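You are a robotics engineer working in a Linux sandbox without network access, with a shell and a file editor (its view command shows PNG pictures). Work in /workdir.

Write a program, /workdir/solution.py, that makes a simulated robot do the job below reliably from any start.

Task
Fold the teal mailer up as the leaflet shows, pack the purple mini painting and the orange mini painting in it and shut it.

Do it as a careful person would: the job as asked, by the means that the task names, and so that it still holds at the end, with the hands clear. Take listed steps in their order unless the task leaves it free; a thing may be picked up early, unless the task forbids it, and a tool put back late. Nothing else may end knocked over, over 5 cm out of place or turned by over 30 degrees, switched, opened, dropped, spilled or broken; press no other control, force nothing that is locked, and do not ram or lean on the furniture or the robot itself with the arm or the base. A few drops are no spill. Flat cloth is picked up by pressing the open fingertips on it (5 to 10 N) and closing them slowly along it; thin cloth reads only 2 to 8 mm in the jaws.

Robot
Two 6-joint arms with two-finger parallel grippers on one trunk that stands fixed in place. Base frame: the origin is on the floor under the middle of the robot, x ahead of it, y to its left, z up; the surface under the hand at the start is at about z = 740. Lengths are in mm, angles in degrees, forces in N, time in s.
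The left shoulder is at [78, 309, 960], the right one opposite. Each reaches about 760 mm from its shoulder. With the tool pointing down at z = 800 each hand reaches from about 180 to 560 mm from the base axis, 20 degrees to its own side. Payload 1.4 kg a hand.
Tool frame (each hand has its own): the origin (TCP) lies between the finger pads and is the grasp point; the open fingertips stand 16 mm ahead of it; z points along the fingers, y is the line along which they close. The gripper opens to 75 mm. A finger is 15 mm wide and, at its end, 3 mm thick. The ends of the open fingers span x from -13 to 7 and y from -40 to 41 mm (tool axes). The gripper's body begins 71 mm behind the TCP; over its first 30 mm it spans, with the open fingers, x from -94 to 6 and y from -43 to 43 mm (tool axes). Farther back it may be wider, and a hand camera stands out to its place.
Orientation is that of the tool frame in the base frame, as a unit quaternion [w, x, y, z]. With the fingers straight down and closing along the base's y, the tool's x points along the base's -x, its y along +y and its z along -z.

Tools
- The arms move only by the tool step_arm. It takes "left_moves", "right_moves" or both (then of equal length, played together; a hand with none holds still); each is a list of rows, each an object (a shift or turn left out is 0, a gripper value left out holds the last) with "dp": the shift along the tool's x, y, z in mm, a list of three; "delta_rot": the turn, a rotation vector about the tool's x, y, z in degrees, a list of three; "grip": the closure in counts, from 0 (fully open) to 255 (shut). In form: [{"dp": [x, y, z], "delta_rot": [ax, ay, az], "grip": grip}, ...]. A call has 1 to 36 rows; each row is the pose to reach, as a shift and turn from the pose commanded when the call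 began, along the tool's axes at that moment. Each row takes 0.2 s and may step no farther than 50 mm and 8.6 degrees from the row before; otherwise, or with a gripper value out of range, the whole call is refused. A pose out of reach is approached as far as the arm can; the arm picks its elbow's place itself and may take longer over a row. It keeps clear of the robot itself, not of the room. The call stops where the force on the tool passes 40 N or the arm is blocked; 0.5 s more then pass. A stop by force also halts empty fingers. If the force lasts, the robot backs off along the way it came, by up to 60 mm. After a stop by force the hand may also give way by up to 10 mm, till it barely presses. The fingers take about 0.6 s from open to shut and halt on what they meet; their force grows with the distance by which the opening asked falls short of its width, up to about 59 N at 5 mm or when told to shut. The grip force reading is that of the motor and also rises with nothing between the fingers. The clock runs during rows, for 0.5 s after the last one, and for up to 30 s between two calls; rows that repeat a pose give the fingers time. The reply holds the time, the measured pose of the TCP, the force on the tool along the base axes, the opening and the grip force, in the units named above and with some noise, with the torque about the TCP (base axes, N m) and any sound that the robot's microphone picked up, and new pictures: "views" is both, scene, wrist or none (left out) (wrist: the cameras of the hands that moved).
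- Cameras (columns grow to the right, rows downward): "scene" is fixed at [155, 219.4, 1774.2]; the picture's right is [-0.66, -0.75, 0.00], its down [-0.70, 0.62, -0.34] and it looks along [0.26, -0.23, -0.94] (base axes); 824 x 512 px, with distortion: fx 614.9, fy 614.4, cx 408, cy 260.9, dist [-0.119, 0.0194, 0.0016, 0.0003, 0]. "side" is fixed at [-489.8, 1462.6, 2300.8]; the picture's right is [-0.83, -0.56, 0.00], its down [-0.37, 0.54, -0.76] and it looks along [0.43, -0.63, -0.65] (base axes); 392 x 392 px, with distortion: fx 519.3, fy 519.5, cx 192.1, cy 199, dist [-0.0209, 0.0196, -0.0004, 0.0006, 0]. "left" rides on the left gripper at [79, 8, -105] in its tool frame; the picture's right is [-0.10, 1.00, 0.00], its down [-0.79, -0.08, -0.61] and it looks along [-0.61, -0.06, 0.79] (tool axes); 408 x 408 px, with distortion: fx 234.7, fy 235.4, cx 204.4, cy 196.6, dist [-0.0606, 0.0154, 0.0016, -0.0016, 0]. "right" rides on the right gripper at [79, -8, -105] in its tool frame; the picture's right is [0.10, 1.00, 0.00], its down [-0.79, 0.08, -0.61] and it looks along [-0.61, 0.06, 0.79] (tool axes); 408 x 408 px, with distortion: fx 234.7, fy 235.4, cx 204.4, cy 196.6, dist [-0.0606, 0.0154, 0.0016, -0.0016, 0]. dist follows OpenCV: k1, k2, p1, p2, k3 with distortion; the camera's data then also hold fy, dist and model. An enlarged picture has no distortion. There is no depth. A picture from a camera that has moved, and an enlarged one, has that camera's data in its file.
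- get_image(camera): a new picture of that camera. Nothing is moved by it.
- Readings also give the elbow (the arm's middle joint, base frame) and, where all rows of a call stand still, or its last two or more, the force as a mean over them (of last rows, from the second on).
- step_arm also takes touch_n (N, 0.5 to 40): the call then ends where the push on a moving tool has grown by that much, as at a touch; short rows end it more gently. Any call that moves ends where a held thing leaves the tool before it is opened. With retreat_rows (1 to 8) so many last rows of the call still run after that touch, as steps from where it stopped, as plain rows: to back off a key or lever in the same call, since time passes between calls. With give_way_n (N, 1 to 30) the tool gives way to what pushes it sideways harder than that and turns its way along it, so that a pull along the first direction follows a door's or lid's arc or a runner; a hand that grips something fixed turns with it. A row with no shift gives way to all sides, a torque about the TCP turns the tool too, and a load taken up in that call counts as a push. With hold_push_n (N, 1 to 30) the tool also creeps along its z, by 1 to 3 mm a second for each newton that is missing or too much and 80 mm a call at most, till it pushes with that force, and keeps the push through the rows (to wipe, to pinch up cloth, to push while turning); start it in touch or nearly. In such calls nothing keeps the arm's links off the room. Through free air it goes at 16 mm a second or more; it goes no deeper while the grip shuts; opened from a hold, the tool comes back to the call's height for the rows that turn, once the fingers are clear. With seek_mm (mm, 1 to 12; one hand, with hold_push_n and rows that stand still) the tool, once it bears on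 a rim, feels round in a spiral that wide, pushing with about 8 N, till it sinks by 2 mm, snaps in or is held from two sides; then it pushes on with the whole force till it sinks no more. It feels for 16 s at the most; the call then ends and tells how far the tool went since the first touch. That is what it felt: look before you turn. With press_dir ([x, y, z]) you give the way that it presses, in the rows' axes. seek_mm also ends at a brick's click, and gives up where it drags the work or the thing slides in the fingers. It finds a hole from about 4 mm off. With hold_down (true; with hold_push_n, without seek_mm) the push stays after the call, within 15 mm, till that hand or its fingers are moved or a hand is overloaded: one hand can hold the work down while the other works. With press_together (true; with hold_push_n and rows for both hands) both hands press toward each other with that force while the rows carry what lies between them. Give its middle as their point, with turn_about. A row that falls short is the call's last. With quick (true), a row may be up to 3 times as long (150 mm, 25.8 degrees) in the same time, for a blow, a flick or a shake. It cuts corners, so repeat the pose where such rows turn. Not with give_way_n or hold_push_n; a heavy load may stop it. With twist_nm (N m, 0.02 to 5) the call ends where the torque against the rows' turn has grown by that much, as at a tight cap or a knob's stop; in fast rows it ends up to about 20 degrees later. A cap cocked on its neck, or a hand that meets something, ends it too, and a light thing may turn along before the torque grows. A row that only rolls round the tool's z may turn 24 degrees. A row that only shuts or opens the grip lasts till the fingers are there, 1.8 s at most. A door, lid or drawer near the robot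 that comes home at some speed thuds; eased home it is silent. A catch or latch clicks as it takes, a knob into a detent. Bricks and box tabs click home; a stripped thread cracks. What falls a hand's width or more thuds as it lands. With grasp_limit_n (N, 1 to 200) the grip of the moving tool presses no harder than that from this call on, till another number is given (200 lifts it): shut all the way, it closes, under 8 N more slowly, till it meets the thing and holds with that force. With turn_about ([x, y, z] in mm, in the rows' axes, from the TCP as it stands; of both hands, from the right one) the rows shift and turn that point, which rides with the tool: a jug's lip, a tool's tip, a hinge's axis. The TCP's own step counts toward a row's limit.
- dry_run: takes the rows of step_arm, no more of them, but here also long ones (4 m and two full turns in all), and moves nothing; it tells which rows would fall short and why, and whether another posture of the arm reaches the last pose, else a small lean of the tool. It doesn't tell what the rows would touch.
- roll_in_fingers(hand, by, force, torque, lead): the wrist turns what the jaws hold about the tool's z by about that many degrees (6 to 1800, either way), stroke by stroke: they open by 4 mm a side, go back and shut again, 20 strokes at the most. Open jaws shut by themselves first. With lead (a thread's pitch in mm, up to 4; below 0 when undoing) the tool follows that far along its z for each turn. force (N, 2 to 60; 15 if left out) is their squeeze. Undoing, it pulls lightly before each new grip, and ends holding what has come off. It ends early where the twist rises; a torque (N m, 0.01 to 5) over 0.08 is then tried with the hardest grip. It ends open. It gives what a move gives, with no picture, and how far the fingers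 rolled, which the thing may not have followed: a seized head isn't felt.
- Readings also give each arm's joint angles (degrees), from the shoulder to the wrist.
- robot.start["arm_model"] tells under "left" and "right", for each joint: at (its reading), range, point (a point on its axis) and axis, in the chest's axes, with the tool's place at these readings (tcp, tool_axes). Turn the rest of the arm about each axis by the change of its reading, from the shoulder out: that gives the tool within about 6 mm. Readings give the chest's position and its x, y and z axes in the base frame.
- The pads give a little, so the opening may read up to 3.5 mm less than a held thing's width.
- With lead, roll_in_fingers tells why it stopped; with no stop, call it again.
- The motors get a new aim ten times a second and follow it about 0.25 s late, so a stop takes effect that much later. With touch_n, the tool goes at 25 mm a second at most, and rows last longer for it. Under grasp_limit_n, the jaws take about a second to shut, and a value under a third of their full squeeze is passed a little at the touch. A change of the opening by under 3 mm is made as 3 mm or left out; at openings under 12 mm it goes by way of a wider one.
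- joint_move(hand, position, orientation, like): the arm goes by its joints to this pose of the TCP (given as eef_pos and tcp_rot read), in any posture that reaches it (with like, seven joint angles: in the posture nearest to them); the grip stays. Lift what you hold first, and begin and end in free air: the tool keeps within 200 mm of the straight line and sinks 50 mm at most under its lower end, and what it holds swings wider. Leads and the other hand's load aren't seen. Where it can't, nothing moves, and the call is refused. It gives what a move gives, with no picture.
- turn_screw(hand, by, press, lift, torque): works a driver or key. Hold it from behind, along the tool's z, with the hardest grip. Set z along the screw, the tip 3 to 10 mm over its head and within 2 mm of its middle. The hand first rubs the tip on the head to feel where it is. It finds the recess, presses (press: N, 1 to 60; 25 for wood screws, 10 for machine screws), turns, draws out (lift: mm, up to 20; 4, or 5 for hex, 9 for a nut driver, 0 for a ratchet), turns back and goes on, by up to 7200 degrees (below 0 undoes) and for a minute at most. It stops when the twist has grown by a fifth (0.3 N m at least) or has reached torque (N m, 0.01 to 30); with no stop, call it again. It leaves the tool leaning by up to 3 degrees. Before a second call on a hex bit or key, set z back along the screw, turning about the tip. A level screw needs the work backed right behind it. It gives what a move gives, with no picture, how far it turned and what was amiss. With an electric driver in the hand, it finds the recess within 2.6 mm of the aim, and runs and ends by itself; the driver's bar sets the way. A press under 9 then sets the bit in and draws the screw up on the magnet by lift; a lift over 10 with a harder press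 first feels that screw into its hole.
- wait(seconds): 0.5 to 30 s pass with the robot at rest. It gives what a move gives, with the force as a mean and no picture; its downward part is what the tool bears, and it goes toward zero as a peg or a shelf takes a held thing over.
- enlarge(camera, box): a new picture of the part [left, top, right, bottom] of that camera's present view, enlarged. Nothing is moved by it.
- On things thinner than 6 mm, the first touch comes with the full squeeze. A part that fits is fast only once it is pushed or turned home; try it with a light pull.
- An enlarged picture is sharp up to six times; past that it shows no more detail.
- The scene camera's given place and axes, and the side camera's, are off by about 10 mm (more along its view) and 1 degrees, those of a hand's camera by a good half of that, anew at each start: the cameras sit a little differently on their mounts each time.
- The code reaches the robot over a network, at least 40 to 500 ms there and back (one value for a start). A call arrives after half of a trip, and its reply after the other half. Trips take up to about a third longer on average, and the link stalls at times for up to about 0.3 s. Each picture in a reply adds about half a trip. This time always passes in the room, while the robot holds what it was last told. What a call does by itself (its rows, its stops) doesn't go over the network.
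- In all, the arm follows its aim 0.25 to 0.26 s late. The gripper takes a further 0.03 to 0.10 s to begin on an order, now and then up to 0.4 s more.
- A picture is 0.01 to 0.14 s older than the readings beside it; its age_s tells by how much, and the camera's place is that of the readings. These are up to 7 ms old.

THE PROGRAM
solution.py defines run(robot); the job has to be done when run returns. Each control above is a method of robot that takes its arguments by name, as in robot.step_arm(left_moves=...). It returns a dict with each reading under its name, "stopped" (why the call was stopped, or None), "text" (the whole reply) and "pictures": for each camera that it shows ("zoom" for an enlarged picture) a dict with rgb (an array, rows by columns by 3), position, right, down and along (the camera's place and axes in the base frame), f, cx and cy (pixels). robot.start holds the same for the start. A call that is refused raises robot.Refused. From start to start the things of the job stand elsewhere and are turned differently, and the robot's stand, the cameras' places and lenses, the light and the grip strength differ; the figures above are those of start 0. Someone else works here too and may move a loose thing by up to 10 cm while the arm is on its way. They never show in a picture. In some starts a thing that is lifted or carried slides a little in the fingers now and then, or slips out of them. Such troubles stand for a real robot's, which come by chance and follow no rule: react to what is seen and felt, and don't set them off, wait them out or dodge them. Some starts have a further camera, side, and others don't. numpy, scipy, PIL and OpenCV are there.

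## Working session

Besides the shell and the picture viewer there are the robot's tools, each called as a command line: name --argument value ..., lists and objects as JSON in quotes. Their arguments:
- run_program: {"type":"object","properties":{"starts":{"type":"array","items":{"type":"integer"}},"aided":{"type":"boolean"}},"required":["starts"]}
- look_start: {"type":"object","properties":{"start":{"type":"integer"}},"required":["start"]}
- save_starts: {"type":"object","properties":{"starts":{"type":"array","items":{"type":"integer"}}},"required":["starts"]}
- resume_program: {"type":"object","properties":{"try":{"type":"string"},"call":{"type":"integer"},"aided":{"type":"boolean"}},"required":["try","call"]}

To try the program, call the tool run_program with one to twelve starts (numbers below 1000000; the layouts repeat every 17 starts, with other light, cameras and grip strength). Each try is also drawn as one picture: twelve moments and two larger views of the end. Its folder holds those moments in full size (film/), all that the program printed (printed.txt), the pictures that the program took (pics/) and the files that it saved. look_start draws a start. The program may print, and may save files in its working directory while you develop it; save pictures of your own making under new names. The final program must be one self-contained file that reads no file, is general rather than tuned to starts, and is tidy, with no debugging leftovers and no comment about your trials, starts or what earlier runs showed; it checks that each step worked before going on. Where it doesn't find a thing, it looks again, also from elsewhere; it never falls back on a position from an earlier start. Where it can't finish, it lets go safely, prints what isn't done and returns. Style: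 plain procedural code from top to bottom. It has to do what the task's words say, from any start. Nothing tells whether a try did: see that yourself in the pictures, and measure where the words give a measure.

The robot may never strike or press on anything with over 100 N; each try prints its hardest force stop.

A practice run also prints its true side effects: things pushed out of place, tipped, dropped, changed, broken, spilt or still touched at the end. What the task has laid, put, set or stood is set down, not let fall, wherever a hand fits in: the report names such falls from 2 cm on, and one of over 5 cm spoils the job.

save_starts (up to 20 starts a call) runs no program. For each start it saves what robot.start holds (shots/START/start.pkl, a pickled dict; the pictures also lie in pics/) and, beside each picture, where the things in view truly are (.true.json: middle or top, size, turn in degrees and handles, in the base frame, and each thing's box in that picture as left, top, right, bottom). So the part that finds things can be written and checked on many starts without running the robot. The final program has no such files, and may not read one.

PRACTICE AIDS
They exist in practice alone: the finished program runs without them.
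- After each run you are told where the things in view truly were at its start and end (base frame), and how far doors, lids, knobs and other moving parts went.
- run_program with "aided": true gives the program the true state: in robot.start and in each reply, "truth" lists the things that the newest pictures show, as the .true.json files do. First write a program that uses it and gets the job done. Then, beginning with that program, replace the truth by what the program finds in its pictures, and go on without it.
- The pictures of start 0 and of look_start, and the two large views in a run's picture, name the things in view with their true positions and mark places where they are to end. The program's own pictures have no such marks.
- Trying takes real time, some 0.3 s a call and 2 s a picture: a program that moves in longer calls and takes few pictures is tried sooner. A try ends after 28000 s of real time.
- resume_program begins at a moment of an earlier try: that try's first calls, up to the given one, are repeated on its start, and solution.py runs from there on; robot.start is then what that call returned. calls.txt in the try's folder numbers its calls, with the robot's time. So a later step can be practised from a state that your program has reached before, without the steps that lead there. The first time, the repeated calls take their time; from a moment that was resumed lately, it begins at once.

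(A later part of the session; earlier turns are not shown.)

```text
truly, at the end (base frame, mm): teal mailer middle [368.0, 23.0, 741.0], turned -91.0 degrees; purple mini painting middle [366.0, 19.0, 752.0], turned -90.0 degrees; teal mailer inside top [372.0, 23.0, 743.0], turned -91.0 degrees; orange mini painting middle [369.0, 22.0, 770.0], turned 89.0 degrees; teal mailer right wall top middle [367.0, -62.0, 805.0], turned to 84.8 degrees (shut 90.0, open 0.0); teal mailer right front ear middle [335.0, -61.0, 772.0], turned to 89.5 degrees (shut 90.0, open 0.0); teal mailer right outer wall middle [367.0, -65.0, 773.0], turned to 89.6 degrees (shut 90.0, open 0.0); teal mailer left wall top middle [369.0, 108.0, 804.0], turned to 92.9 degrees (shut 90.0, open 0.0); teal mailer right inner wall middle [367.0, -58.0, 774.0], turned to 94.5 degrees (shut 90.0, open 0.0); teal mailer right lid wing middle [368.0, -51.0, 779.0], turned to 95.5 degrees (shut 90.0, open 0.0); teal mailer right back ear middle [398.0, -62.0, 771.0], turned to 89.5 degrees (shut 90.0, open 0.0); teal mailer left front ear middle [337.0, 109.0, 772.0], turned to 89.5 degrees (shut 90.0, open 0.0); teal mailer left outer wall middle [369.0, 112.0, 773.0], turned to 89.6 degrees (shut 90.0, open 0.0); teal mailer left lid wing middle [370.0, 101.0, 779.0], turned to 89.0 degrees (shut 90.0, open 0.0); teal mailer left inner wall middle [369.0, 105.0, 773.0], turned to 86.5 degrees (shut 90.0, open 0.0); teal mailer left back ear middle [400.0, 108.0, 771.0], turned to 89.5 degrees (shut 90.0, open 0.0)
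truly, parts that move: teal mailer left outer wall turns from 90 (shut) to 0 (open) degrees: -0 at the start, -0.1 to 90.5 on the way, 89.6 at the end; teal mailer left back ear turns from 90 (shut) to 0 (open) degrees: 0 at the start, -5.3 to 161.5 on the way, 89.5 at the end; teal mailer back wall turns from 90 (shut) to 0 (open) degrees: -0 at the start, -0.5 to 124.1 on the way, 91.1 at the end; teal mailer left wall top turns from 90 (shut) to 0 (open) degrees: 0 at the start, 0 to 99.2 on the way, 92.9 at the end; teal mailer left front ear turns from 90 (shut) to 0 (open) degrees: -0 at the start, -5 to 164.5 on the way, 89.5 at the end; teal mailer front wall turns from 90 (shut) to 0 (open) degrees: 0 at the start, 0 to 137.3 on the way, 89.3 at the end; teal mailer left inner wall turns from 90 (shut) to 0 (open) degrees: 0 at the start, 0 to 103 on the way, 86.5 at the end; teal mailer right inner wall turns from 90 (shut) to 0 (open) degrees: 0 at the start, 0 to 108.9 on the way, 94.5 at the end
the mailer is folded, packed and shut

start 112: the program ran to its end; ended at 1654 s after 790 calls; force stops 0; side effects: none; picture: runs/104_start112/film.png
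truly, at the start (base frame, mm): teal mailer middle [380.0, -3.0, 741.0], turned -65.0 degrees; purple mini painting middle [250.0, -315.0, 749.0], turned -98.0 degrees; teal mailer inside top [384.0, -1.0, 743.0], turned -65.0 degrees; orange mini painting middle [203.0, -148.0, 749.0], turned -61.0 degrees; teal mailer left front ear middle [255.0, 59.0, 741.0], turned to -0.0 degrees (shut 90.0, open 0.0); teal mailer left outer wall middle [329.0, 106.0, 741.0], turned to -0.0 degrees (shut 90.0, open 0.0); teal mailer left wall top middle [314.0, 137.0, 741.0], turned to 0.0 degrees (shut 90.0, open 0.0); teal mailer left inner wall middle [299.0, 168.0, 741.0], turned to 0.0 degrees (shut 90.0, open 0.0); teal mailer front wall middle [301.0, -40.0, 741.0], turned to 0.0 degrees (shut 90.0, open 0.0); teal mailer left back ear middle [411.0, 134.0, 741.0], turned to 0.0 degrees (shut 90.0, open 0.0); teal mailer back wall middle [460.0, 35.0, 741.0], turned to -0.0 degrees (shut 90.0, open 0.0); teal mailer right front ear middle [349.0, -139.0, 741.0], turned to -0.0 degrees (shut 90.0, open 0.0); teal mailer right outer wall middle [431.0, -111.0, 741.0], turned to -0.0 degrees (shut 90.0, open 0.0); teal mailer left lid wing middle [495.0, 163.0, 741.0], turned to 0.0 degrees (shut 90.0, open 0.0); teal mailer lid middle [538.0, 72.0, 741.0], turned to -0.0 degrees (shut 90.0, open 0.0); teal mailer right back ear middle [505.0, -65.0, 741.0], turned to 0.0 degrees (shut 90.0, open 0.0)
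truly, at the end (base frame, mm): teal mailer middle [373.0, 9.0, 741.0], turned -92.0 degrees; purple mini painting middle [376.0, 9.0, 752.0], turned -92.0 degrees; teal mailer inside top [377.0, 9.0, 743.0], turned -92.0 degrees; orange mini painting middle [375.0, 10.0, 770.0], turned 88.0 degrees; teal mailer right wall top middle [370.0, -76.0, 804.0], turned to 92.8 degrees (shut 90.0, open 0.0); teal mailer right front ear middle [338.0, -75.0, 772.0], turned to 89.5 degrees (shut 90.0, open 0.0); teal mailer right outer wall middle [370.0, -79.0, 773.0], turned to 89.6 degrees (shut 90.0, open 0.0); teal mailer right inner wall middle [370.0, -72.0, 773.0], turned to 86.5 degrees (shut 90.0, open 0.0); teal mailer right lid wing middle [372.0, -66.0, 779.0], turned to 95.5 degrees (shut 90.0, open 0.0); teal mailer left wall top middle [376.0, 94.0, 805.0], turned to 90.2 degrees (shut 90.0, open 0.0); teal mailer right back ear middle [401.0, -77.0, 771.0], turned to 89.5 degrees (shut 90.0, open 0.0); teal mailer left front ear middle [344.0, 95.0, 772.0], turned to 89.5 degrees (shut 90.0, open 0.0); teal mailer left outer wall middle [376.0, 98.0, 773.0], turned to 89.6 degrees (shut 90.0, open 0.0); teal mailer left lid wing middle [377.0, 86.0, 779.0], turned to 89.6 degrees (shut 90.0, open 0.0); teal mailer left inner wall middle [376.0, 90.0, 774.0], turned to 89.2 degrees (shut 90.0, open 0.0); teal mailer left back ear middle [407.0, 93.0, 771.0], turned to 89.5 degrees (shut 90.0, open 0.0)
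truly, parts that move: teal mailer left front ear turns from 90 (shut) to 0 (open) degrees: -0 at the start, -7.5 to 159.3 on the way, 89.5 at the end; teal mailer left outer wall turns from 90 (shut) to 0 (open) degrees: -0 at the start, -0.1 to 90.5 on the way, 89.6 at the end; teal mailer left wall top turns from 90 (shut) to 0 (open) degrees: 0 at the start, 0 to 99.2 on the way, 90.2 at the end; teal mailer left inner wall turns from 90 (shut) to 0 (open) degrees: 0 at the start, 0 to 107.7 on the way, 89.2 at the end; teal mailer front wall turns from 90 (shut) to 0 (open) degrees: 0 at the start, 0 to 138.5 on the way, 89.4 at the end; teal mailer left back ear turns from 90 (shut) to 0 (open) degrees: 0 at the start, -5.6 to 162.9 on the way, 89.5 at the end; teal mailer back wall turns from 90 (shut) to 0 (open) degrees: -0 at the start, -0.4 to 131.8 on the way, 91 at the end; teal mailer right front ear turns from 90 (shut) to 0 (open) degrees: -0 at the start, -7.5 to 156.5 on the way, 89.5 at the end
the mailer is folded, packed and shut

start 114: the program ran to its end; ended at 1512 s after 844 calls; force stops 0; side effects: none; picture: runs/104_start114/film.png
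truly, at the start (base frame, mm): teal mailer middle [307.0, 132.0, 741.0], turned -55.0 degrees; purple mini painting middle [292.0, -189.0, 749.0], turned 66.0 degrees; teal mailer inside top [310.0, 135.0, 743.0], turned -55.0 degrees; orange mini painting middle [410.0, -179.0, 749.0], turned 63.0 degrees; teal mailer front wall middle [236.0, 82.0, 741.0], turned to 0.0 degrees (shut 90.0, open 0.0); teal mailer right front ear middle [300.0, -8.0, 741.0], turned to -0.0 degrees (shut 90.0, open 0.0); teal mailer right outer wall middle [376.0, 34.0, 741.0], turned to -0.0 degrees (shut 90.0, open 0.0); teal mailer back wall middle [379.0, 183.0, 741.0], turned to -0.0 degrees (shut 90.0, open 0.0); teal mailer right inner wall middle [416.0, -22.0, 741.0], turned to 0.0 degrees (shut 90.0, open 0.0); teal mailer right wall top middle [396.0, 6.0, 741.0], turned to 0.0 degrees (shut 90.0, open 0.0); teal mailer left outer wall middle [238.0, 230.0, 741.0], turned to -0.0 degrees (shut 90.0, open 0.0); teal mailer right back ear middle [441.0, 92.0, 741.0], turned to 0.0 degrees (shut 90.0, open 0.0); teal mailer left front ear middle [173.0, 172.0, 741.0], turned to -0.0 degrees (shut 90.0, open 0.0); teal mailer left back ear middle [315.0, 272.0, 741.0], turned to 0.0 degrees (shut 90.0, open 0.0); teal mailer left wall top middle [218.0, 259.0, 741.0], turned to 0.0 degrees (shut 90.0, open 0.0); teal mailer lid middle [450.0, 233.0, 741.0], turned to -0.0 degrees (shut 90.0, open 0.0)
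truly, at the end (base frame, mm): teal mailer middle [354.0, 43.0, 741.0], turned -88.0 degrees; purple mini painting middle [357.0, 41.0, 752.0], turned 92.0 degrees; teal mailer inside top [358.0, 44.0, 743.0], turned -88.0 degrees; orange mini painting middle [352.0, 42.0, 770.0], turned 92.0 degrees; teal mailer right wall top middle [358.0, -42.0, 805.0], turned to 86.9 degrees (shut 90.0, open 0.0); teal mailer right front ear middle [326.0, -43.0, 772.0], turned to 89.5 degrees (shut 90.0, open 0.0); teal mailer right outer wall middle [358.0, -45.0, 773.0], turned to 89.6 degrees (shut 90.0, open 0.0); teal mailer left wall top middle [351.0, 128.0, 804.0], turned to 92.8 degrees (shut 90.0, open 0.0); teal mailer right inner wall middle [358.0, -38.0, 774.0], turned to 92.4 degrees (shut 90.0, open 0.0); teal mailer right lid wing middle [358.0, -31.0, 779.0], turned to 95.3 degrees (shut 90.0, open 0.0); teal mailer right back ear middle [389.0, -40.0, 771.0], turned to 89.5 degrees (shut 90.0, open 0.0); teal mailer left outer wall middle [351.0, 132.0, 773.0], turned to 89.6 degrees (shut 90.0, open 0.0); teal mailer left lid wing middle [352.0, 120.0, 779.0], turned to 89.6 degrees (shut 90.0, open 0.0); teal mailer left inner wall middle [351.0, 125.0, 773.0], turned to 86.5 degrees (shut 90.0, open 0.0); teal mailer left back ear middle [382.0, 130.0, 771.0], turned to 89.5 degrees (shut 90.0, open 0.0); teal mailer lid middle [355.0, 43.0, 802.0], turned to 91.3 degrees (shut 90.0, open 0.0)
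truly, parts that move: teal mailer front wall turns from 90 (shut) to 0 (open) degrees: 0 at the start, 0 to 137.3 on the way, 89.3 at the end; teal mailer right front ear turns from 90 (shut) to 0 (open) degrees: -0 at the start, -5 to 154.3 on the way, 89.5 at the end; teal mailer right outer wall turns from 90 (shut) to 0 (open) degrees: -0 at the start, -5.2 to 91.4 on the way, 89.6 at the end; teal mailer back wall turns from 90 (shut) to 0 (open) degrees: -0 at the start, -0.2 to 125.2 on the way, 91.1 at the end; teal mailer right inner wall turns from 90 (shut) to 0 (open) degrees: 0 at the start, 0 to 107.5 on the way, 92.4 at the end; teal mailer right wall top turns from 90 (shut) to 0 (open) degrees: 0 at the start, 0 to 87.8 on the way, 86.9 at the end; teal mailer left outer wall turns from 90 (shut) to 0 (open) degrees: -0 at the start, -0.1 to 90.5 on the way, 89.6 at the end; teal mailer right back ear turns from 90 (shut) to 0 (open) degrees: 0 at the start, -3.3 to 147.2 on the way, 89.5 at the end
the mailer is folded, packed and shut

start 115: the program ran to its end; ended at 1643 s after 847 calls; force stops 0; side effects: none; picture: runs/104_start115/film.png
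truly, at the start (base frame, mm): teal mailer middle [406.0, 162.0, 741.0], turned -101.0 degrees; purple mini painting middle [425.0, -284.0, 749.0], turned -94.0 degrees; teal mailer inside top [410.0, 161.0, 743.0], turned -101.0 degrees; orange mini painting middle [561.0, -176.0, 749.0], turned 108.0 degrees; teal mailer front wall middle [320.0, 179.0, 741.0], turned to 0.0 degrees (shut 90.0, open 0.0); teal mailer right front ear middle [300.0, 70.0, 741.0], turned to -0.0 degrees (shut 90.0, open 0.0); teal mailer right outer wall middle [383.0, 44.0, 741.0], turned to -0.0 degrees (shut 90.0, open 0.0); teal mailer left front ear middle [342.0, 286.0, 741.0], turned to -0.0 degrees (shut 90.0, open 0.0); teal mailer back wall middle [492.0, 145.0, 741.0], turned to -0.0 degrees (shut 90.0, open 0.0); teal mailer left outer wall middle [429.0, 279.0, 741.0], turned to -0.0 degrees (shut 90.0, open 0.0); teal mailer right wall top middle [376.0, 10.0, 741.0], turned to 0.0 degrees (shut 90.0, open 0.0); teal mailer right back ear middle [470.0, 37.0, 741.0], turned to 0.0 degrees (shut 90.0, open 0.0); teal mailer left wall top middle [436.0, 314.0, 741.0], turned to 0.0 degrees (shut 90.0, open 0.0); teal mailer right inner wall middle [369.0, -24.0, 741.0], turned to 0.0 degrees (shut 90.0, open 0.0); teal mailer left back ear middle [512.0, 253.0, 741.0], turned to 0.0 degrees (shut 90.0, open 0.0); teal mailer left inner wall middle [443.0, 347.0, 741.0], turned to 0.0 degrees (shut 90.0, open 0.0)
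truly, at the end (base frame, mm): teal mailer middle [351.0, 28.0, 741.0], turned -88.0 degrees; teal mailer inside top [355.0, 28.0, 743.0], turned -88.0 degrees; orange mini painting middle [349.0, 27.0, 770.0], turned 93.0 degrees; teal mailer right wall top middle [355.0, -57.0, 804.0], turned to 92.7 degrees (shut 90.0, open 0.0); teal mailer right front ear middle [323.0, -58.0, 772.0], turned to 89.5 degrees (shut 90.0, open 0.0); teal mailer right outer wall middle [355.0, -60.0, 773.0], turned to 89.6 degrees (shut 90.0, open 0.0); teal mailer right inner wall middle [355.0, -53.0, 773.0], turned to 86.6 degrees (shut 90.0, open 0.0); teal mailer left wall top middle [348.0, 113.0, 804.0], turned to 92.8 degrees (shut 90.0, open 0.0); teal mailer right lid wing middle [355.0, -45.0, 779.0], turned to 98.4 degrees (shut 90.0, open 0.0); teal mailer right back ear middle [386.0, -56.0, 771.0], turned to 89.5 degrees (shut 90.0, open 0.0); teal mailer left front ear middle [316.0, 112.0, 772.0], turned to 89.5 degrees (shut 90.0, open 0.0); teal mailer left outer wall middle [348.0, 116.0, 773.0], turned to 89.6 degrees (shut 90.0, open 0.0); teal mailer left inner wall middle [348.0, 109.0, 773.0], turned to 86.5 degrees (shut 90.0, open 0.0); teal mailer left lid wing middle [349.0, 104.0, 779.0], turned to 91.3 degrees (shut 90.0, open 0.0); teal mailer left back ear middle [379.0, 114.0, 771.0], turned to 89.5 degrees (shut 90.0, open 0.0); teal mailer lid middle [352.0, 28.0, 802.0], turned to 91.3 degrees (shut 90.0, open 0.0)
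truly, parts that move: teal mailer front wall turns from 90 (shut) to 0 (open) degrees: 0 at the start, 0 to 138.8 on the way, 89.3 at the end; teal mailer right front ear turns from 90 (shut) to 0 (open) degrees: -0 at the start, -8 to 154.4 on the way, 89.5 at the end; teal mailer right outer wall turns from 90 (shut) to 0 (open) degrees: -0 at the start, -8.3 to 91.6 on the way, 89.6 at the end; teal mailer left front ear turns from 90 (shut) to 0 (open) degrees: -0 at the start, -8 to 163.8 on the way, 89.5 at the end; teal mailer back wall turns from 90 (shut) to 0 (open) degrees: -0 at the start, -0.5 to 125.5 on the way, 91.1 at the end; teal mailer left outer wall turns from 90 (shut) to 0 (open) degrees: -0 at the start, -0.1 to 90.5 on the way, 89.6 at the end; teal mailer right wall top turns from 90 (shut) to 0 (open) degrees: 0 at the start, -0.1 to 97.6 on the way, 92.7 at the end; teal mailer right back ear turns from 90 (shut) to 0 (open) degrees: 0 at the start, -6.7 to 147.9 on the way, 89.5 at the end
the mailer is folded, packed and shut

start 116: the program ran to its end; ended at 1681 s after 835 calls; force stops 1, the hardest at 40 N; side effects: none; picture: runs/104_start116/film.png
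truly, at the start (base frame, mm): teal mailer middle [352.0, 299.0, 741.0], turned -97.0 degrees; purple mini painting middle [445.0, -45.0, 749.0], turned -46.0 degrees; teal mailer inside top [356.0, 299.0, 743.0], turned -97.0 degrees; orange mini painting middle [274.0, -7.0, 749.0], turned 51.0 degrees; teal mailer front wall middle [265.0, 309.0, 741.0], turned to 0.0 degrees (shut 90.0, open 0.0); teal mailer right front ear middle [254.0, 200.0, 741.0], turned to -0.0 degrees (shut 90.0, open 0.0); teal mailer right outer wall middle [338.0, 180.0, 741.0], turned to -0.0 degrees (shut 90.0, open 0.0); teal mailer left front ear middle [279.0, 418.0, 741.0], turned to -0.0 degrees (shut 90.0, open 0.0); teal mailer right wall top middle [334.0, 145.0, 741.0], turned to 0.0 degrees (shut 90.0, open 0.0); teal mailer back wall middle [440.0, 289.0, 741.0], turned to -0.0 degrees (shut 90.0, open 0.0); teal mailer left outer wall middle [366.0, 418.0, 741.0], turned to -0.0 degrees (shut 90.0, open 0.0); teal mailer right back ear middle [426.0, 180.0, 741.0], turned to 0.0 degrees (shut 90.0, open 0.0); teal mailer right inner wall middle [331.0, 111.0, 741.0], turned to 0.0 degrees (shut 90.0, open 0.0); teal mailer left wall top middle [370.0, 453.0, 741.0], turned to 0.0 degrees (shut 90.0, open 0.0); teal mailer left back ear middle [451.0, 398.0, 741.0], turned to 0.0 degrees (shut 90.0, open 0.0); teal mailer left inner wall middle [374.0, 487.0, 741.0], turned to 0.0 degrees (shut 90.0, open 0.0)
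truly, at the end (base frame, mm): teal mailer middle [361.0, 18.0, 741.0], turned -90.0 degrees; orange mini painting middle [359.0, 17.0, 770.0], turned 91.0 degrees; teal mailer right wall top middle [361.0, -68.0, 805.0], turned to 88.1 degrees (shut 90.0, open 0.0); teal mailer right front ear middle [330.0, -67.0, 772.0], turned to 89.5 degrees (shut 90.0, open 0.0); teal mailer right outer wall middle [361.0, -71.0, 773.0], turned to 89.6 degrees (shut 90.0, open 0.0); teal mailer right inner wall middle [361.0, -64.0, 774.0], turned to 91.3 degrees (shut 90.0, open 0.0); teal mailer right lid wing middle [362.0, -57.0, 779.0], turned to 95.5 degrees (shut 90.0, open 0.0); teal mailer left wall top middle [361.0, 103.0, 805.0], turned to 89.8 degrees (shut 90.0, open 0.0); teal mailer right back ear middle [392.0, -67.0, 771.0], turned to 89.5 degrees (shut 90.0, open 0.0); teal mailer left front ear middle [330.0, 103.0, 772.0], turned to 89.5 degrees (shut 90.0, open 0.0); teal mailer left outer wall middle [361.0, 106.0, 773.0], turned to 89.6 degrees (shut 90.0, open 0.0); teal mailer left lid wing middle [362.0, 95.0, 779.0], turned to 89.4 degrees (shut 90.0, open 0.0); teal mailer left inner wall middle [361.0, 99.0, 774.0], turned to 89.5 degrees (shut 90.0, open 0.0); teal mailer left back ear middle [392.0, 103.0, 771.0], turned to 89.5 degrees (shut 90.0, open 0.0); teal mailer lid middle [362.0, 18.0, 802.0], turned to 91.3 degrees (shut 90.0, open 0.0); teal mailer front wall middle [304.0, 18.0, 773.0], turned to 89.3 degrees (shut 90.0, open 0.0)
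truly, parts that move: teal mailer front wall turns from 90 (shut) to 0 (open) degrees: 0 at the start, 0 to 139.4 on the way, 89.3 at the end; teal mailer right front ear turns from 90 (shut) to 0 (open) degrees: -0 at the start, -9.2 to 148.8 on the way, 89.5 at the end; teal mailer right outer wall turns from 90 (shut) to 0 (open) degrees: -0 at the start, -1.7 to 91.2 on the way, 89.6 at the end; teal mailer left front ear turns from 90 (shut) to 0 (open) degrees: -0 at the start, -9.2 to 158.6 on the way, 89.5 at the end; teal mailer right wall top turns from 90 (shut) to 0 (open) degrees: 0 at the start, 0 to 98.1 on the way, 88.1 at the end; teal mailer back wall turns from 90 (shut) to 0 (open) degrees: -0 at the start, -0.8 to 131.5 on the way, 91.1 at the end; teal mailer left outer wall turns from 90 (shut) to 0 (open) degrees: -0 at the start, -0.1 to 90.4 on the way, 89.6 at the end; teal mailer right back ear turns from 90 (shut) to 0 (open) degrees: 0 at the start, -4.7 to 147.4 on the way, 89.5 at the end
trying again, as a move was cut short: stopped in row 5 (right hand): the force on the tool passed its limit at 40 N (the readings are from after the stop); the commanded pose is now the measured one
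the mailer is folded, packed and shut
```

```bash
cd /workdir/runs; python3 - <<'EOF'
import cv2,glob,numpy as np
tiles=[]
for d in sorted(glob.glob('104_*')):
    f=sorted(glob.glob(d+'/pics/*_right.png'),key=lambda p:int(p.split('/')[-1].split('_')[0]))[-1]
    im=cv2.resize(cv2.imread(f)[20:300,64:344],(280,280));cv2.putText(im,d[4:],(4,16),0,.5,(0,0,255),1);tiles.append(im)
cv2.imwrite('/tmp/m.png',np.vstack([np.hstack(tiles[:5]),np.hstack(tiles[5:])]))
EOF
grep -n "joint_move" 104_start116/calls.txt; n=$(grep -n joint_move 104_start116/calls.txt | head -1 | cut -d: -f1); sed -n "$((n-26)),$((n+4))p" 104_start116/calls.txt | tr '\n' ';'; ls 104_start116/film | tr '\n' ' '
```

```text
340:340 668.3 s joint_move
341:341 669.3 s joint_move
314 590.1 s step_arm;315 594.1 s step_arm;316 599.9 s step_arm;317 602.8 s step_arm;318 608.6 s step_arm;319 619.5 s wait;320 621.7 s step_arm;321 625.3 s step_arm;322 627.1 s step_arm;323 628.9 s step_arm;324 629.2 s get_image;325 635.4 s step_arm;326 636.6 s step_arm;327 637.8 s step_arm;328 638.8 s step_arm;329 642.4 s step_arm;330 646.0 s step_arm;331 648.1 s step_arm;332 649.0 s step_arm;333 650.5 s step_arm;334 652.2 s step_arm;335 653.2 s step_arm;336 654.8 s step_arm;337 656.8 s step_arm;338 664.0 s step_arm;339 667.3 s step_arm;340 668.3 s joint_move;341 669.3 s joint_move;342 675.4 s step_arm;343 675.7 s get_image;344 682.0 s step_arm;00_0s.png 01_51s.png 02_84s.png 03_158s.png 04_247s.png 05_391s.png 06_572s.png 07_705s.png 08_878s.png 09_1144s.png 10_1363s.png 11_1681s.png 
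```

View /tmp/m.png

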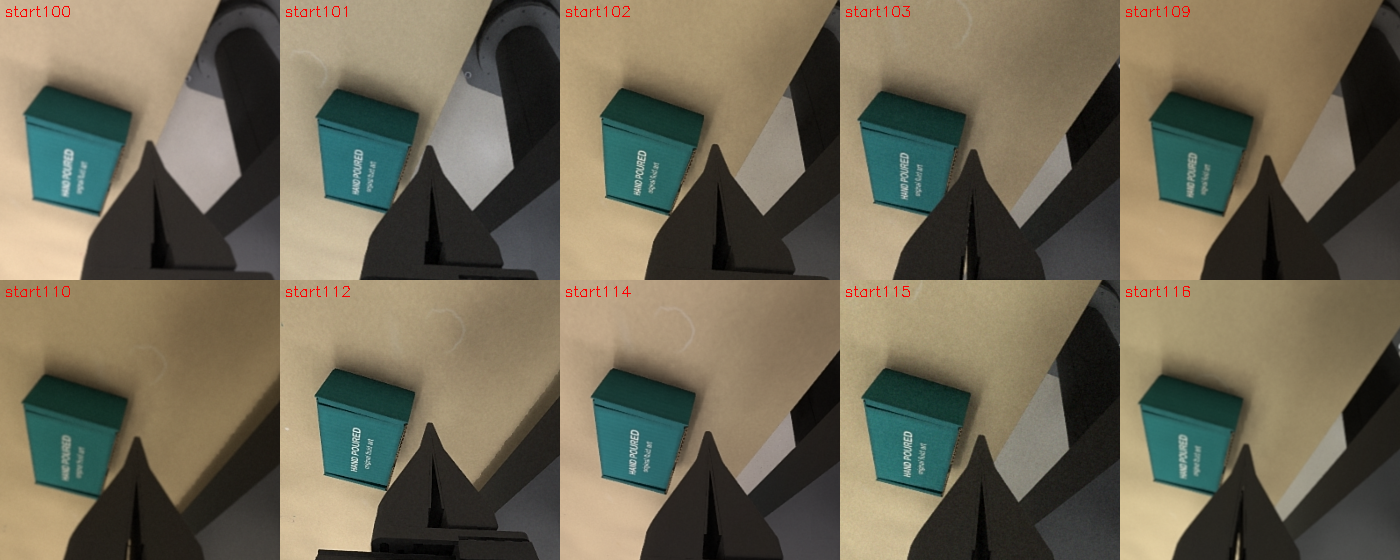

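```bash
cd /workdir; md5sum solution.py dev/final_a.py; wc -l solution.py; ls runs | tail -15; ls runs/104_start116; cat runs/104_start116/printed.txt; sed -n 322,345p runs/104_start116/calls.txt | cut -c1-260
```

```text
050b834321fd8a96c04df1f5640be160  solution.py
050b834321fd8a96c04df1f5640be160  dev/final_a.py
2045 solution.py
101_start77
101_start79
101_start84
102_start69
103_start69
104_start100
104_start101
104_start102
104_start103
104_start109
104_start110
104_start112
104_start114
104_start115
104_start116
calls.txt
film
film.png
pics
printed.txt
solution.py
trying again, as a move was cut short: stopped in row 5 (right hand): the force on the tool passed its limit at 40 N (the readings are from after the stop); the commanded pose is now the measured one
the mailer is folded, packed and shut
322 627.1 s step_arm
323 628.9 s step_arm
324 629.2 s get_image
325 635.4 s step_arm
326 636.6 s step_arm
327 637.8 s step_arm
328 638.8 s step_arm
329 642.4 s step_arm
330 646.0 s step_arm
331 648.1 s step_arm
332 649.0 s step_arm
333 650.5 s step_arm
334 652.2 s step_arm
335 653.2 s step_arm
336 654.8 s step_arm
337 656.8 s step_arm
338 664.0 s step_arm
339 667.3 s step_arm
340 668.3 s joint_move
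341 669.3 s joint_move
342 675.4 s step_arm
343 675.7 s get_image
344 682.0 s step_arm
345 683.1 s step_arm
```

```bash
cd /workdir; sed -n 1,420p solution.py
```

```text
"""Fold the teal mailer, pack the two mini paintings and shut it.

Lengths are in mm, angles in degrees, forces in N. The mailer's frame has its
origin on the table under the middle of the base panel, X to the right wall,
Y to the lid and Z up.
"""
import itertools
import re

import cv2
import numpy as np
from scipy.optimize import least_squares
from scipy.spatial import cKDTree
from scipy.spatial.distance import cdist
from scipy.spatial.transform import Rotation

S = {}  # what is known about the arms and the things, filled in by run()
SIDE = {"left": 1, "right": -1}
OTHER = {"left": "right", "right": "left"}
TABLE = 740.0


class Trouble(Exception):
    """A step could not be done or did not have its effect."""


# ---------------------------------------------------------------- geometry

def vec(*values):
    return np.array(values, float)


UP = vec(0, 0, 1)


def unit(v):
    return np.asarray(v, float) / np.linalg.norm(v)


def sin(degrees):
    return np.sin(np.radians(degrees))


def cos(degrees):
    return np.cos(np.radians(degrees))


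def wrap(degrees):
    return (degrees + 180) % 360 - 180


def rot(vector):
    """Rotation matrix of a rotation vector in degrees."""
    return cv2.Rodrigues(np.radians(np.asarray(vector, float)))[0]


def rotvec(matrix):
    return np.degrees(Rotation.from_matrix(matrix).as_rotvec())


def tool_axes(z, y):
    """Orientation with the fingers along z that closes as nearly along y as it can."""
    z = unit(z)
    y = unit(y - z * (z @ y))
    return np.column_stack([np.cross(y, z), y, z])


def leaning(toward, degrees):
    """Direction of the fingers when the wrist leans that far toward a level direction."""
    return -UP * cos(degrees) - unit(toward) * sin(degrees)


DOWN = tool_axes(-UP, vec(0, 1, 0))


# ---------------------------------------------------------------- the arms

WRIST_TO_TCP = vec(44.05, 0, 166.25)
FLANGE = vec([0, 0, 1], [0, 1, 0], [-1, 0, 0])
TIP = vec(2, 0, 16)  # end of the shut fingers, in the tool frame
STIFFNESS = np.radians([80, 80, 80, 10, 10, 10])  # N m for each degree of lag
FRICTION = vec(.25, .85, .58, .52, .57, .38)  # lag at which a joint starts to move
FLEX = vec(.04, .04, .04, .4, .4, .4)  # degrees for each N m, unseen by the motors
PLAY = vec(.19, .05, .04, .07, .06, .06)  # backlash, unseen by the motors
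SHUT, OPEN = 0.0, 75.0
GRIP = 20  # the usual squeeze
MOST_ROWS = 33  # in one call
# Balls (x, y, z, radius in the tool frame) that cover one finger and the gripper's body.
FINGER_BALLS = vec((2, 1, 12, 6), (-5, 3, -2, 12), (-5, 5, -20, 13), (-28, 5, -22, 13), (-5, 10, -42, 14),
                   (-32, 10, -42, 15), (-58, 10, -45, 15), (-84, 10, -54, 14))
BODY_BALLS = vec(*[(x, y, -70, 19) for x in (-82, -57, -31, -6) for y in (-29, 0, 29)],
                 *[(-44, 0, z, 33) for z in (-105, -135, -165)],
                 *[(x, 0, -119, 12) for x in (5, 28, 50)], (85, 0, -118, 26))


def arm_pose(hand, q):
    """TCP, orientation, and the joints' axes and places for six joint angles."""
    swing = rot([0, 0, q[0]])
    base = vec(60, 300 * SIDE[hand], 960)
    upper, fore, link = (swing @ rot([0, a, 0]) for a in np.cumsum(q[1:4]))
    shoulder = base + swing @ vec(20, 0, 0)
    elbow = shoulder + upper @ vec(0, 0, 264)
    pitch = elbow + fore @ vec(245, 0, 60)
    wrist = pitch + link @ vec(74.05, 0, 0)
    yawed = link @ rot([0, 0, q[4]])
    axes = yawed @ rot([q[5], 0, 0]) @ FLANGE
    joints = vec(UP, swing[:, 1], swing[:, 1], swing[:, 1], link[:, 2], yawed[:, 0])
    return wrist + axes @ WRIST_TO_TCP, axes, joints, vec(base, shoulder, elbow, pitch, wrist, wrist)


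def arm_joints(hand, tcp, axes):
    """Joint angles for a pose, and how many degrees they stay within their ranges."""
    wrist = tcp - axes @ WRIST_TO_TCP - vec(60, 300 * SIDE[hand], 960)
    swing = np.arctan2(wrist[1], wrist[0])
    m = rot([0, 0, -np.degrees(swing)]) @ axes @ FLANGE.T
    pitch = np.arctan2(-m[2, 0], m[0, 0])
    r = np.hypot(*wrist[:2]) - 20 - 74.05 * np.cos(pitch)
    z = wrist[2] + 74.05 * np.sin(pitch)
    upper, fore = 264.0, np.hypot(245, 60)
    spare = upper + fore - np.hypot(r, z)
    d = np.clip(np.hypot(r, z), 50, upper + fore - .01)
    shoulder = np.arctan2(r, z) - np.arccos((upper ** 2 + d * d - fore ** 2) / (2 * upper * d))
    elbow = np.pi - np.arccos((upper ** 2 + fore ** 2 - d * d) / (2 * upper * fore)) - np.arctan2(245, 60)
    q = np.degrees([swing, shoulder, elbow, pitch - shoulder - elbow,
                    np.arcsin(np.clip(m[1, 0], -1, 1)), np.arctan2(-m[1, 2], m[1, 1])])
    return q, min(88 - abs(q[3]), 88 - abs(q[4]), 118 - abs(q[5]), 85 - q[2], q[2] + 70, spare - 2)


def weight_torque(hand, q):
    """The torque that the arm's own weight puts on each joint."""
    _, axes, joints, at = arm_pose(hand, q)
    masses = [(1.4, (at[1] + at[2]) / 2, 2), (1.0, (at[2] + at[3]) / 2, 3), (.45, (at[3] + at[4]) / 2, 4),
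              (.4, at[4] + axes @ vec(0, 0, 25), 5), (.7, at[4] + axes @ vec(2, 0, 85), 6)]
    torque = np.zeros(6)
    for kg, centre, carried_by in masses:
        lever = (centre - at[:carried_by]) / 1000
        torque[:carried_by] += (joints[:carried_by] * np.cross(lever, -9.81 * kg * UP)).sum(1)
    return torque


def lever_arms(hand, q, tip):
    """Joint torques (rows) for unit forces (columns) at a point of the tool."""
    tcp, axes, joints, at = arm_pose(hand, q)
    return np.cross(joints, tcp + axes @ tip - at) / 1000


def give(hand, q, lead, load):
    """How far the links stand from the motors' readings, apart from the zero offsets."""
    return FLEX * (weight_torque(hand, q) - load) - PLAY * lead / FRICTION


def read_pose(hand):
    reply = S["reply"]
    w, x, y, z = reply[hand + "_tcp_rot"]
    return vec(*reply[hand + "_eef_pos"]), Rotation.from_quat([x, y, z, w]).as_matrix()


def read_joints(hand):
    """The links' angles as well as they are known, without the zero offsets."""
    arm = S[hand]
    q = arm_joints(hand, *read_pose(hand))[0]
    return q + give(hand, q, arm["lead"], lever_arms(hand, q, arm["tip"]) @ arm["push"])


def true_pose(hand):
    return arm_pose(hand, read_joints(hand) + S[hand]["zero"])[:2]


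def true_tip(hand):
    tcp, axes = true_pose(hand)
    return tcp + axes @ S[hand]["tip"]


def opening(hand):
    return S["reply"][hand + "_opening"]


def take_over(hand):
    """Start planning afresh from where the arm stands."""
    arm = S[hand]
    arm.update(command=read_pose(hand), lead=np.zeros(6), trim=np.zeros(6), push=np.zeros(3))
    arm["pose"] = true_pose(hand)


def way(point, axes, width=None, push=(0, 0, 0), tip=TIP):
    """A waypoint: where a point of the tool is to be, and the force that it is to exert."""
    return dict(point=vec(*point), axes=axes, width=width, push=vec(*push), tip=tip)


def raised(waypoint, height):
    """The waypoint higher up, without its push."""
    return dict(waypoint, point=waypoint["point"] + height * UP, push=np.zeros(3))


def beam_gap(hand, q, width):
    """How far the hand and its wrist stay from the beam that carries the arms."""
    tcp, axes, _, joints = arm_pose(hand, q)
    jaw = 22 + width / 2
    parts = vec((85, 0, -118), (-44, 0, -100), (-80, -30, -70), (-80, 30, -70), (0, jaw, -50), (0, -jaw, -50))
    beyond = np.vstack([joints[3:5], tcp + parts @ axes.T])[:, ::2] - (159, 852)
    distance = np.linalg.norm(np.maximum(beyond, 0), axis=1) + np.minimum(beyond.max(1), 0)
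    return (distance - (49, 38, 23, 37, 30, 30, 24, 24)).min()


def margin(hand, waypoint):
    """About how many degrees the command for a waypoint stays within what the arm may do."""
    q, spare = arm_joints(hand, waypoint["point"] - waypoint["axes"] @ waypoint["tip"], waypoint["axes"])
    if spare < 0:
        return spare
    q = q - S[hand]["zero"] + lever_arms(hand, q, waypoint["tip"]) @ waypoint["push"] * (1 / STIFFNESS + FLEX)
    width = OPEN if waypoint["width"] is None else waypoint["width"]
    return min(arm_joints(hand, *arm_pose(hand, q)[:2])[1], beam_gap(hand, q, width) / 3)


def motor_aim(hand, tcp, axes, push, tip):
    """Joint command that gets the tool to a true pose against friction, flex and a load."""
    arm = S[hand]
    q = arm_joints(hand, tcp, axes)[0]
    change = q - arm_joints(hand, *arm["pose"])[0]
    arm["lead"] = np.clip(arm["lead"] + 6 * change, -FRICTION, FRICTION)
    arm["trim"] = arm["trim"] * np.exp(-abs(change).max() / 8)
    arm.update(pose=(tcp, axes), push=push, tip=tip)
    load = lever_arms(hand, q, tip) @ push
    return q - arm["zero"] - give(hand, q, arm["lead"], load) + arm["lead"] + arm["trim"] + load / STIFFNESS


def call(control, **arguments):
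    """Use one of the robot's controls, keeping its readings and counting the clicks that it heard."""
    try:
        reply = S["reply"] = getattr(S["robot"], control)(**arguments)
    except S["robot"].Refused as refusal:
        for hand in SIDE:
            take_over(hand)
        raise Trouble("a move was refused: %s" % refusal)
    S["clicks"] += "".join(re.findall("heard:.*", reply["text"])).count("click")
    return reply


def short_steps(rows):
    """The rows, with more put in wherever two lie too far apart for the robot."""
    def length(hand, first, second):
        (start, start_axes), (end, end_axes) = arm_pose(hand, first)[:2], arm_pose(hand, second)[:2]
        return max(np.linalg.norm(end - start) / 47, np.linalg.norm(rotvec(start_axes.T @ end_axes)) / 8.3)

    dense = {hand: [(arm_joints(hand, *S[hand]["command"])[0], None)] for hand in rows}
    for stage in zip(*rows.values()):
        count = 1 + int(max(length(hand, dense[hand][-1][0], q) for hand, (q, _) in zip(rows, stage)))
        for hand, (q, width) in zip(rows, stage):
            dense[hand] += [(between, None) for between in np.linspace(dense[hand][-1][0], q, count + 1)[1:-1]] + [(q, width)]
    return {hand: own[1:] for hand, own in dense.items()}


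def robot_rows(hand, rows):
    """Rows as step_arm takes them, relative to the present command, which the last one then replaces."""
    start, start_axes = S[hand]["command"]
    moves = []
    for q, width in rows:
        tcp, axes = S[hand]["command"] = arm_pose(hand, q)[:2]
        moves.append(dict(dp=(start_axes.T @ (tcp - start)).tolist(), delta_rot=rotvec(start_axes.T @ axes).tolist()))
        if width is not None:
            moves[-1]["grip"] = int(np.clip(round(255 * (1 - width / OPEN)), 0, 255))
    return moves


def send(rows, **options):
    """Play lists of (joint command, opening), one for each hand that moves.

    Whatever comes away from a finger pad, even loose card, ends a call early and resets both hands'
    commands; the resting hand then gets its command again and the remaining rows are played.
    """
    for _ in range(max(map(len, rows.values())) // 30 + 8):
        rows = short_steps(rows)
        moves = {hand + "_moves": robot_rows(hand, own[:MOST_ROWS]) for hand, own in rows.items()}
        reply = call("step_arm", **moves, **options)
        if reply["stopped"] and "left the tool" in reply["text"]:
            row = max(map(int, re.findall(r"stopped in row (\d+)", reply["text"])), default=MOST_ROWS)
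            rows = {hand: own[np.clip(row, 1, len(own)) - 1:] for hand, own in rows.items()}
            resting = {hand: [(arm_joints(hand, *S[hand]["command"])[0], None)] for hand in SIDE if hand not in rows}
            for hand in SIDE:
                S[hand]["command"] = read_pose(hand)
            if resting:
                send(resting)
        elif reply["stopped"] or "out of reach" in reply["text"]:
            for hand in SIDE if reply["stopped"] else rows:
                take_over(hand)
            raise Trouble("a move was cut short: %s" % (reply["stopped"] or "out of reach"))
        else:
            rows = {hand: own[MOST_ROWS:] for hand, own in rows.items()}
            if not any(rows.values()):
                return
    raise Trouble("a move was cut short again and again")


def move(paths, step=22, turn=5, dwell=0, **options):
    """Take each hand in paths along straight lines through its waypoints, all in step."""
    for hand, path in paths.items():
        if min(arm_joints(hand, w["point"] - w["axes"] @ w["tip"], w["axes"])[1] for w in path) < 0:
            raise Trouble("the %s arm can't reach a waypoint" % hand)
    rows = {hand: [] for hand in paths}
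    for index in range(max(map(len, paths.values()))):
        legs, count = {}, 1
        for hand, path in paths.items():
            goal = path[min(index, len(path) - 1)]
            tcp, axes = S[hand]["pose"]
            point, push = tcp + axes @ goal["tip"], S[hand]["push"]
            shift, twist, more = goal["point"] - point, rotvec(axes.T @ goal["axes"]), goal["push"] - push
            legs[hand] = point, axes, push, shift, twist, more, goal
            count = max(count, np.linalg.norm(shift) / step, np.linalg.norm(twist) / turn, np.linalg.norm(more) / 1.5)
        for part in np.linspace(0, 1, int(np.ceil(count)) + 1)[1:]:
            for hand, (point, axes, push, shift, twist, more, goal) in legs.items():
                now = axes @ rot(twist * part)
                q = motor_aim(hand, point + shift * part - now @ goal["tip"], now, push + more * part, goal["tip"])
                rows[hand].append((q, goal["width"]))
    send({hand: own + own[-1:] * dwell for hand, own in rows.items()}, **options)


def settle(*hands):
    """Nudge free hands the rest of the way that joint friction kept them from."""
    for _ in range(3):
        rows = {}
        for hand in hands:
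            arm = S[hand]
            tcp, axes = arm["pose"]
            if np.linalg.norm(true_tip(hand) - tcp - axes @ arm["tip"]) < .9:
                continue
            error = arm_joints(hand, tcp, axes)[0] - read_joints(hand) - arm["zero"]
            lag = error + arm["lead"] + arm["trim"]
            sign = np.sign(error)
            lead = np.where(abs(error) > .07, sign * np.maximum(sign * lag, .75 * FRICTION), lag - error)
            arm["lead"] = np.clip(lead, -FRICTION, FRICTION)
            arm["trim"] = np.clip(lead - arm["lead"], -FRICTION, FRICTION)
            rows[hand] = [(motor_aim(hand, tcp, axes, arm["push"], arm["tip"]), None)]
        if not rows:
            return
        send(rows)


def here(hand, shift=(0, 0, 0), width=None, push=(0, 0, 0)):
    """The hand's present waypoint, shifted."""
    tcp, axes = S[hand]["pose"]
    tip = S[hand]["tip"]
    return way(tcp + axes @ tip + shift, axes, width, push, tip)


def eased(hand):
    """A waypoint where the hand has truly got to, with no push."""
    return dict(here(hand), point=true_tip(hand))


def open_up(hand, width):
    """Stop pushing, so that the hand stays where it is, and then open the jaws."""
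    move({hand: [eased(hand)]})
    move({hand: [here(hand, width=width)]}, dwell=2, grasp_limit_n=200)


def catch_up(points, share=(1, 1, 1), most=25):
    """Aim farther and farther beyond given points, till fingertips that are held back get there."""
    for _ in range(4):
        lags = {hand: (point - true_tip(hand)) * share for hand, point in points.items()}
        if max(map(np.linalg.norm, lags.values())) < 1.5:
            return
        paths = {hand: [here(hand, .8 * lag, push=S[hand]["push"])] for hand, lag in lags.items()}
        if max(np.linalg.norm(paths[hand][0]["point"] - point) for hand, point in points.items()) > most:
            return
        move(paths, step=4)


def swing_path(hand, start, goal):
    """Waypoints from start to goal by way of the joints, so that no joint passes its end, without dipping."""
    first, last = (arm_joints(hand, w["point"] - w["axes"] @ w["tip"], w["axes"])[0] for w in (start, goal))
    height = (start["point"] + start["axes"] @ (goal["tip"] - start["tip"]))[2]
    path = []
    for part in np.linspace(0, 1, 3 + int(np.abs(last - first).max() / 8))[1:]:
        tcp, axes = arm_pose(hand, first + (last - first) * part)[:2]
        point = tcp + axes @ goal["tip"]
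        point[2] = max(point[2], min(TABLE + 200, height + (goal["point"][2] - height) * part))
        path.append(dict(goal, point=point, axes=axes))
    return path


def hand_balls(hand, waypoint, width):
    """Centres and radii of balls that cover a hand and its forearm."""
    tcp = waypoint["point"] - waypoint["axes"] @ waypoint["tip"]
    _, _, spindles, joints = arm_pose(hand, arm_joints(hand, tcp, waypoint["axes"])[0])
    balls = np.vstack([(FINGER_BALLS + (0, width / 2, 0, 0)) * (1, side, 1, 1) for side in (1, -1)] + [BODY_BALLS])
    links = np.vstack([np.linspace(joints[4], joints[3], 3), np.linspace(joints[3], joints[2], 8),
                       joints[4] + 64 * spindles[4]])
    return np.vstack([tcp + balls[:, :3] @ waypoint["axes"].T, links]), np.r_[balls[:, 3], np.full(len(links), 44)]


def arm_gap(own, other):
    """The room between two arms' balls, beyond the berth that the robot keeps."""
    return (cdist(own[0], other[0]) - 1.6 * (own[1][:, None] + other[1])).min()


def card_gap(hand, waypoint):
    """How far a hand stays from the mailer, once that has begun to stand up."""
    centres, radii = hand_balls(hand, waypoint, waypoint["width"])
    return (cdist(centres, mailer_points()).min(1) - radii).min()


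def route(hand, start, goal):
    """The shortest of a few ways that keeps clear of the mailer, the table and the other arm, and what room it lacks."""
    card = cKDTree(mailer_points())
    other = hand_balls(OTHER[hand], here(OTHER[hand]), opening(OTHER[hand]))
    widths = {opening(hand), opening(hand) if goal["width"] is None else goal["width"]}

    def room(waypoint):
        gaps = [(5 * margin(hand, waypoint) + 10, (card.query(centres)[0] - radii).min(), (centres[:, 2] - radii).min() - TABLE,
                 arm_gap((centres, radii), other))
                for centres, radii in (hand_balls(hand, waypoint, width) for width in widths)]
        return np.min(gaps, 0)

    def lack(path, needed):
        return max(0, (needed - vec(*map(room, path))).max())

    def detours(end, needed):
        """Straight ways out from one end, with their lengths and what room they lack."""
        shifts = [vec(-back, out * SIDE[hand], up) for up in (0, 40, 90, 140) for out in (0, 70, 140) for back in (0, 60)]
        for shift in shifts + [-distance * end["axes"][:, 2] for distance in (50, 100)]:
```

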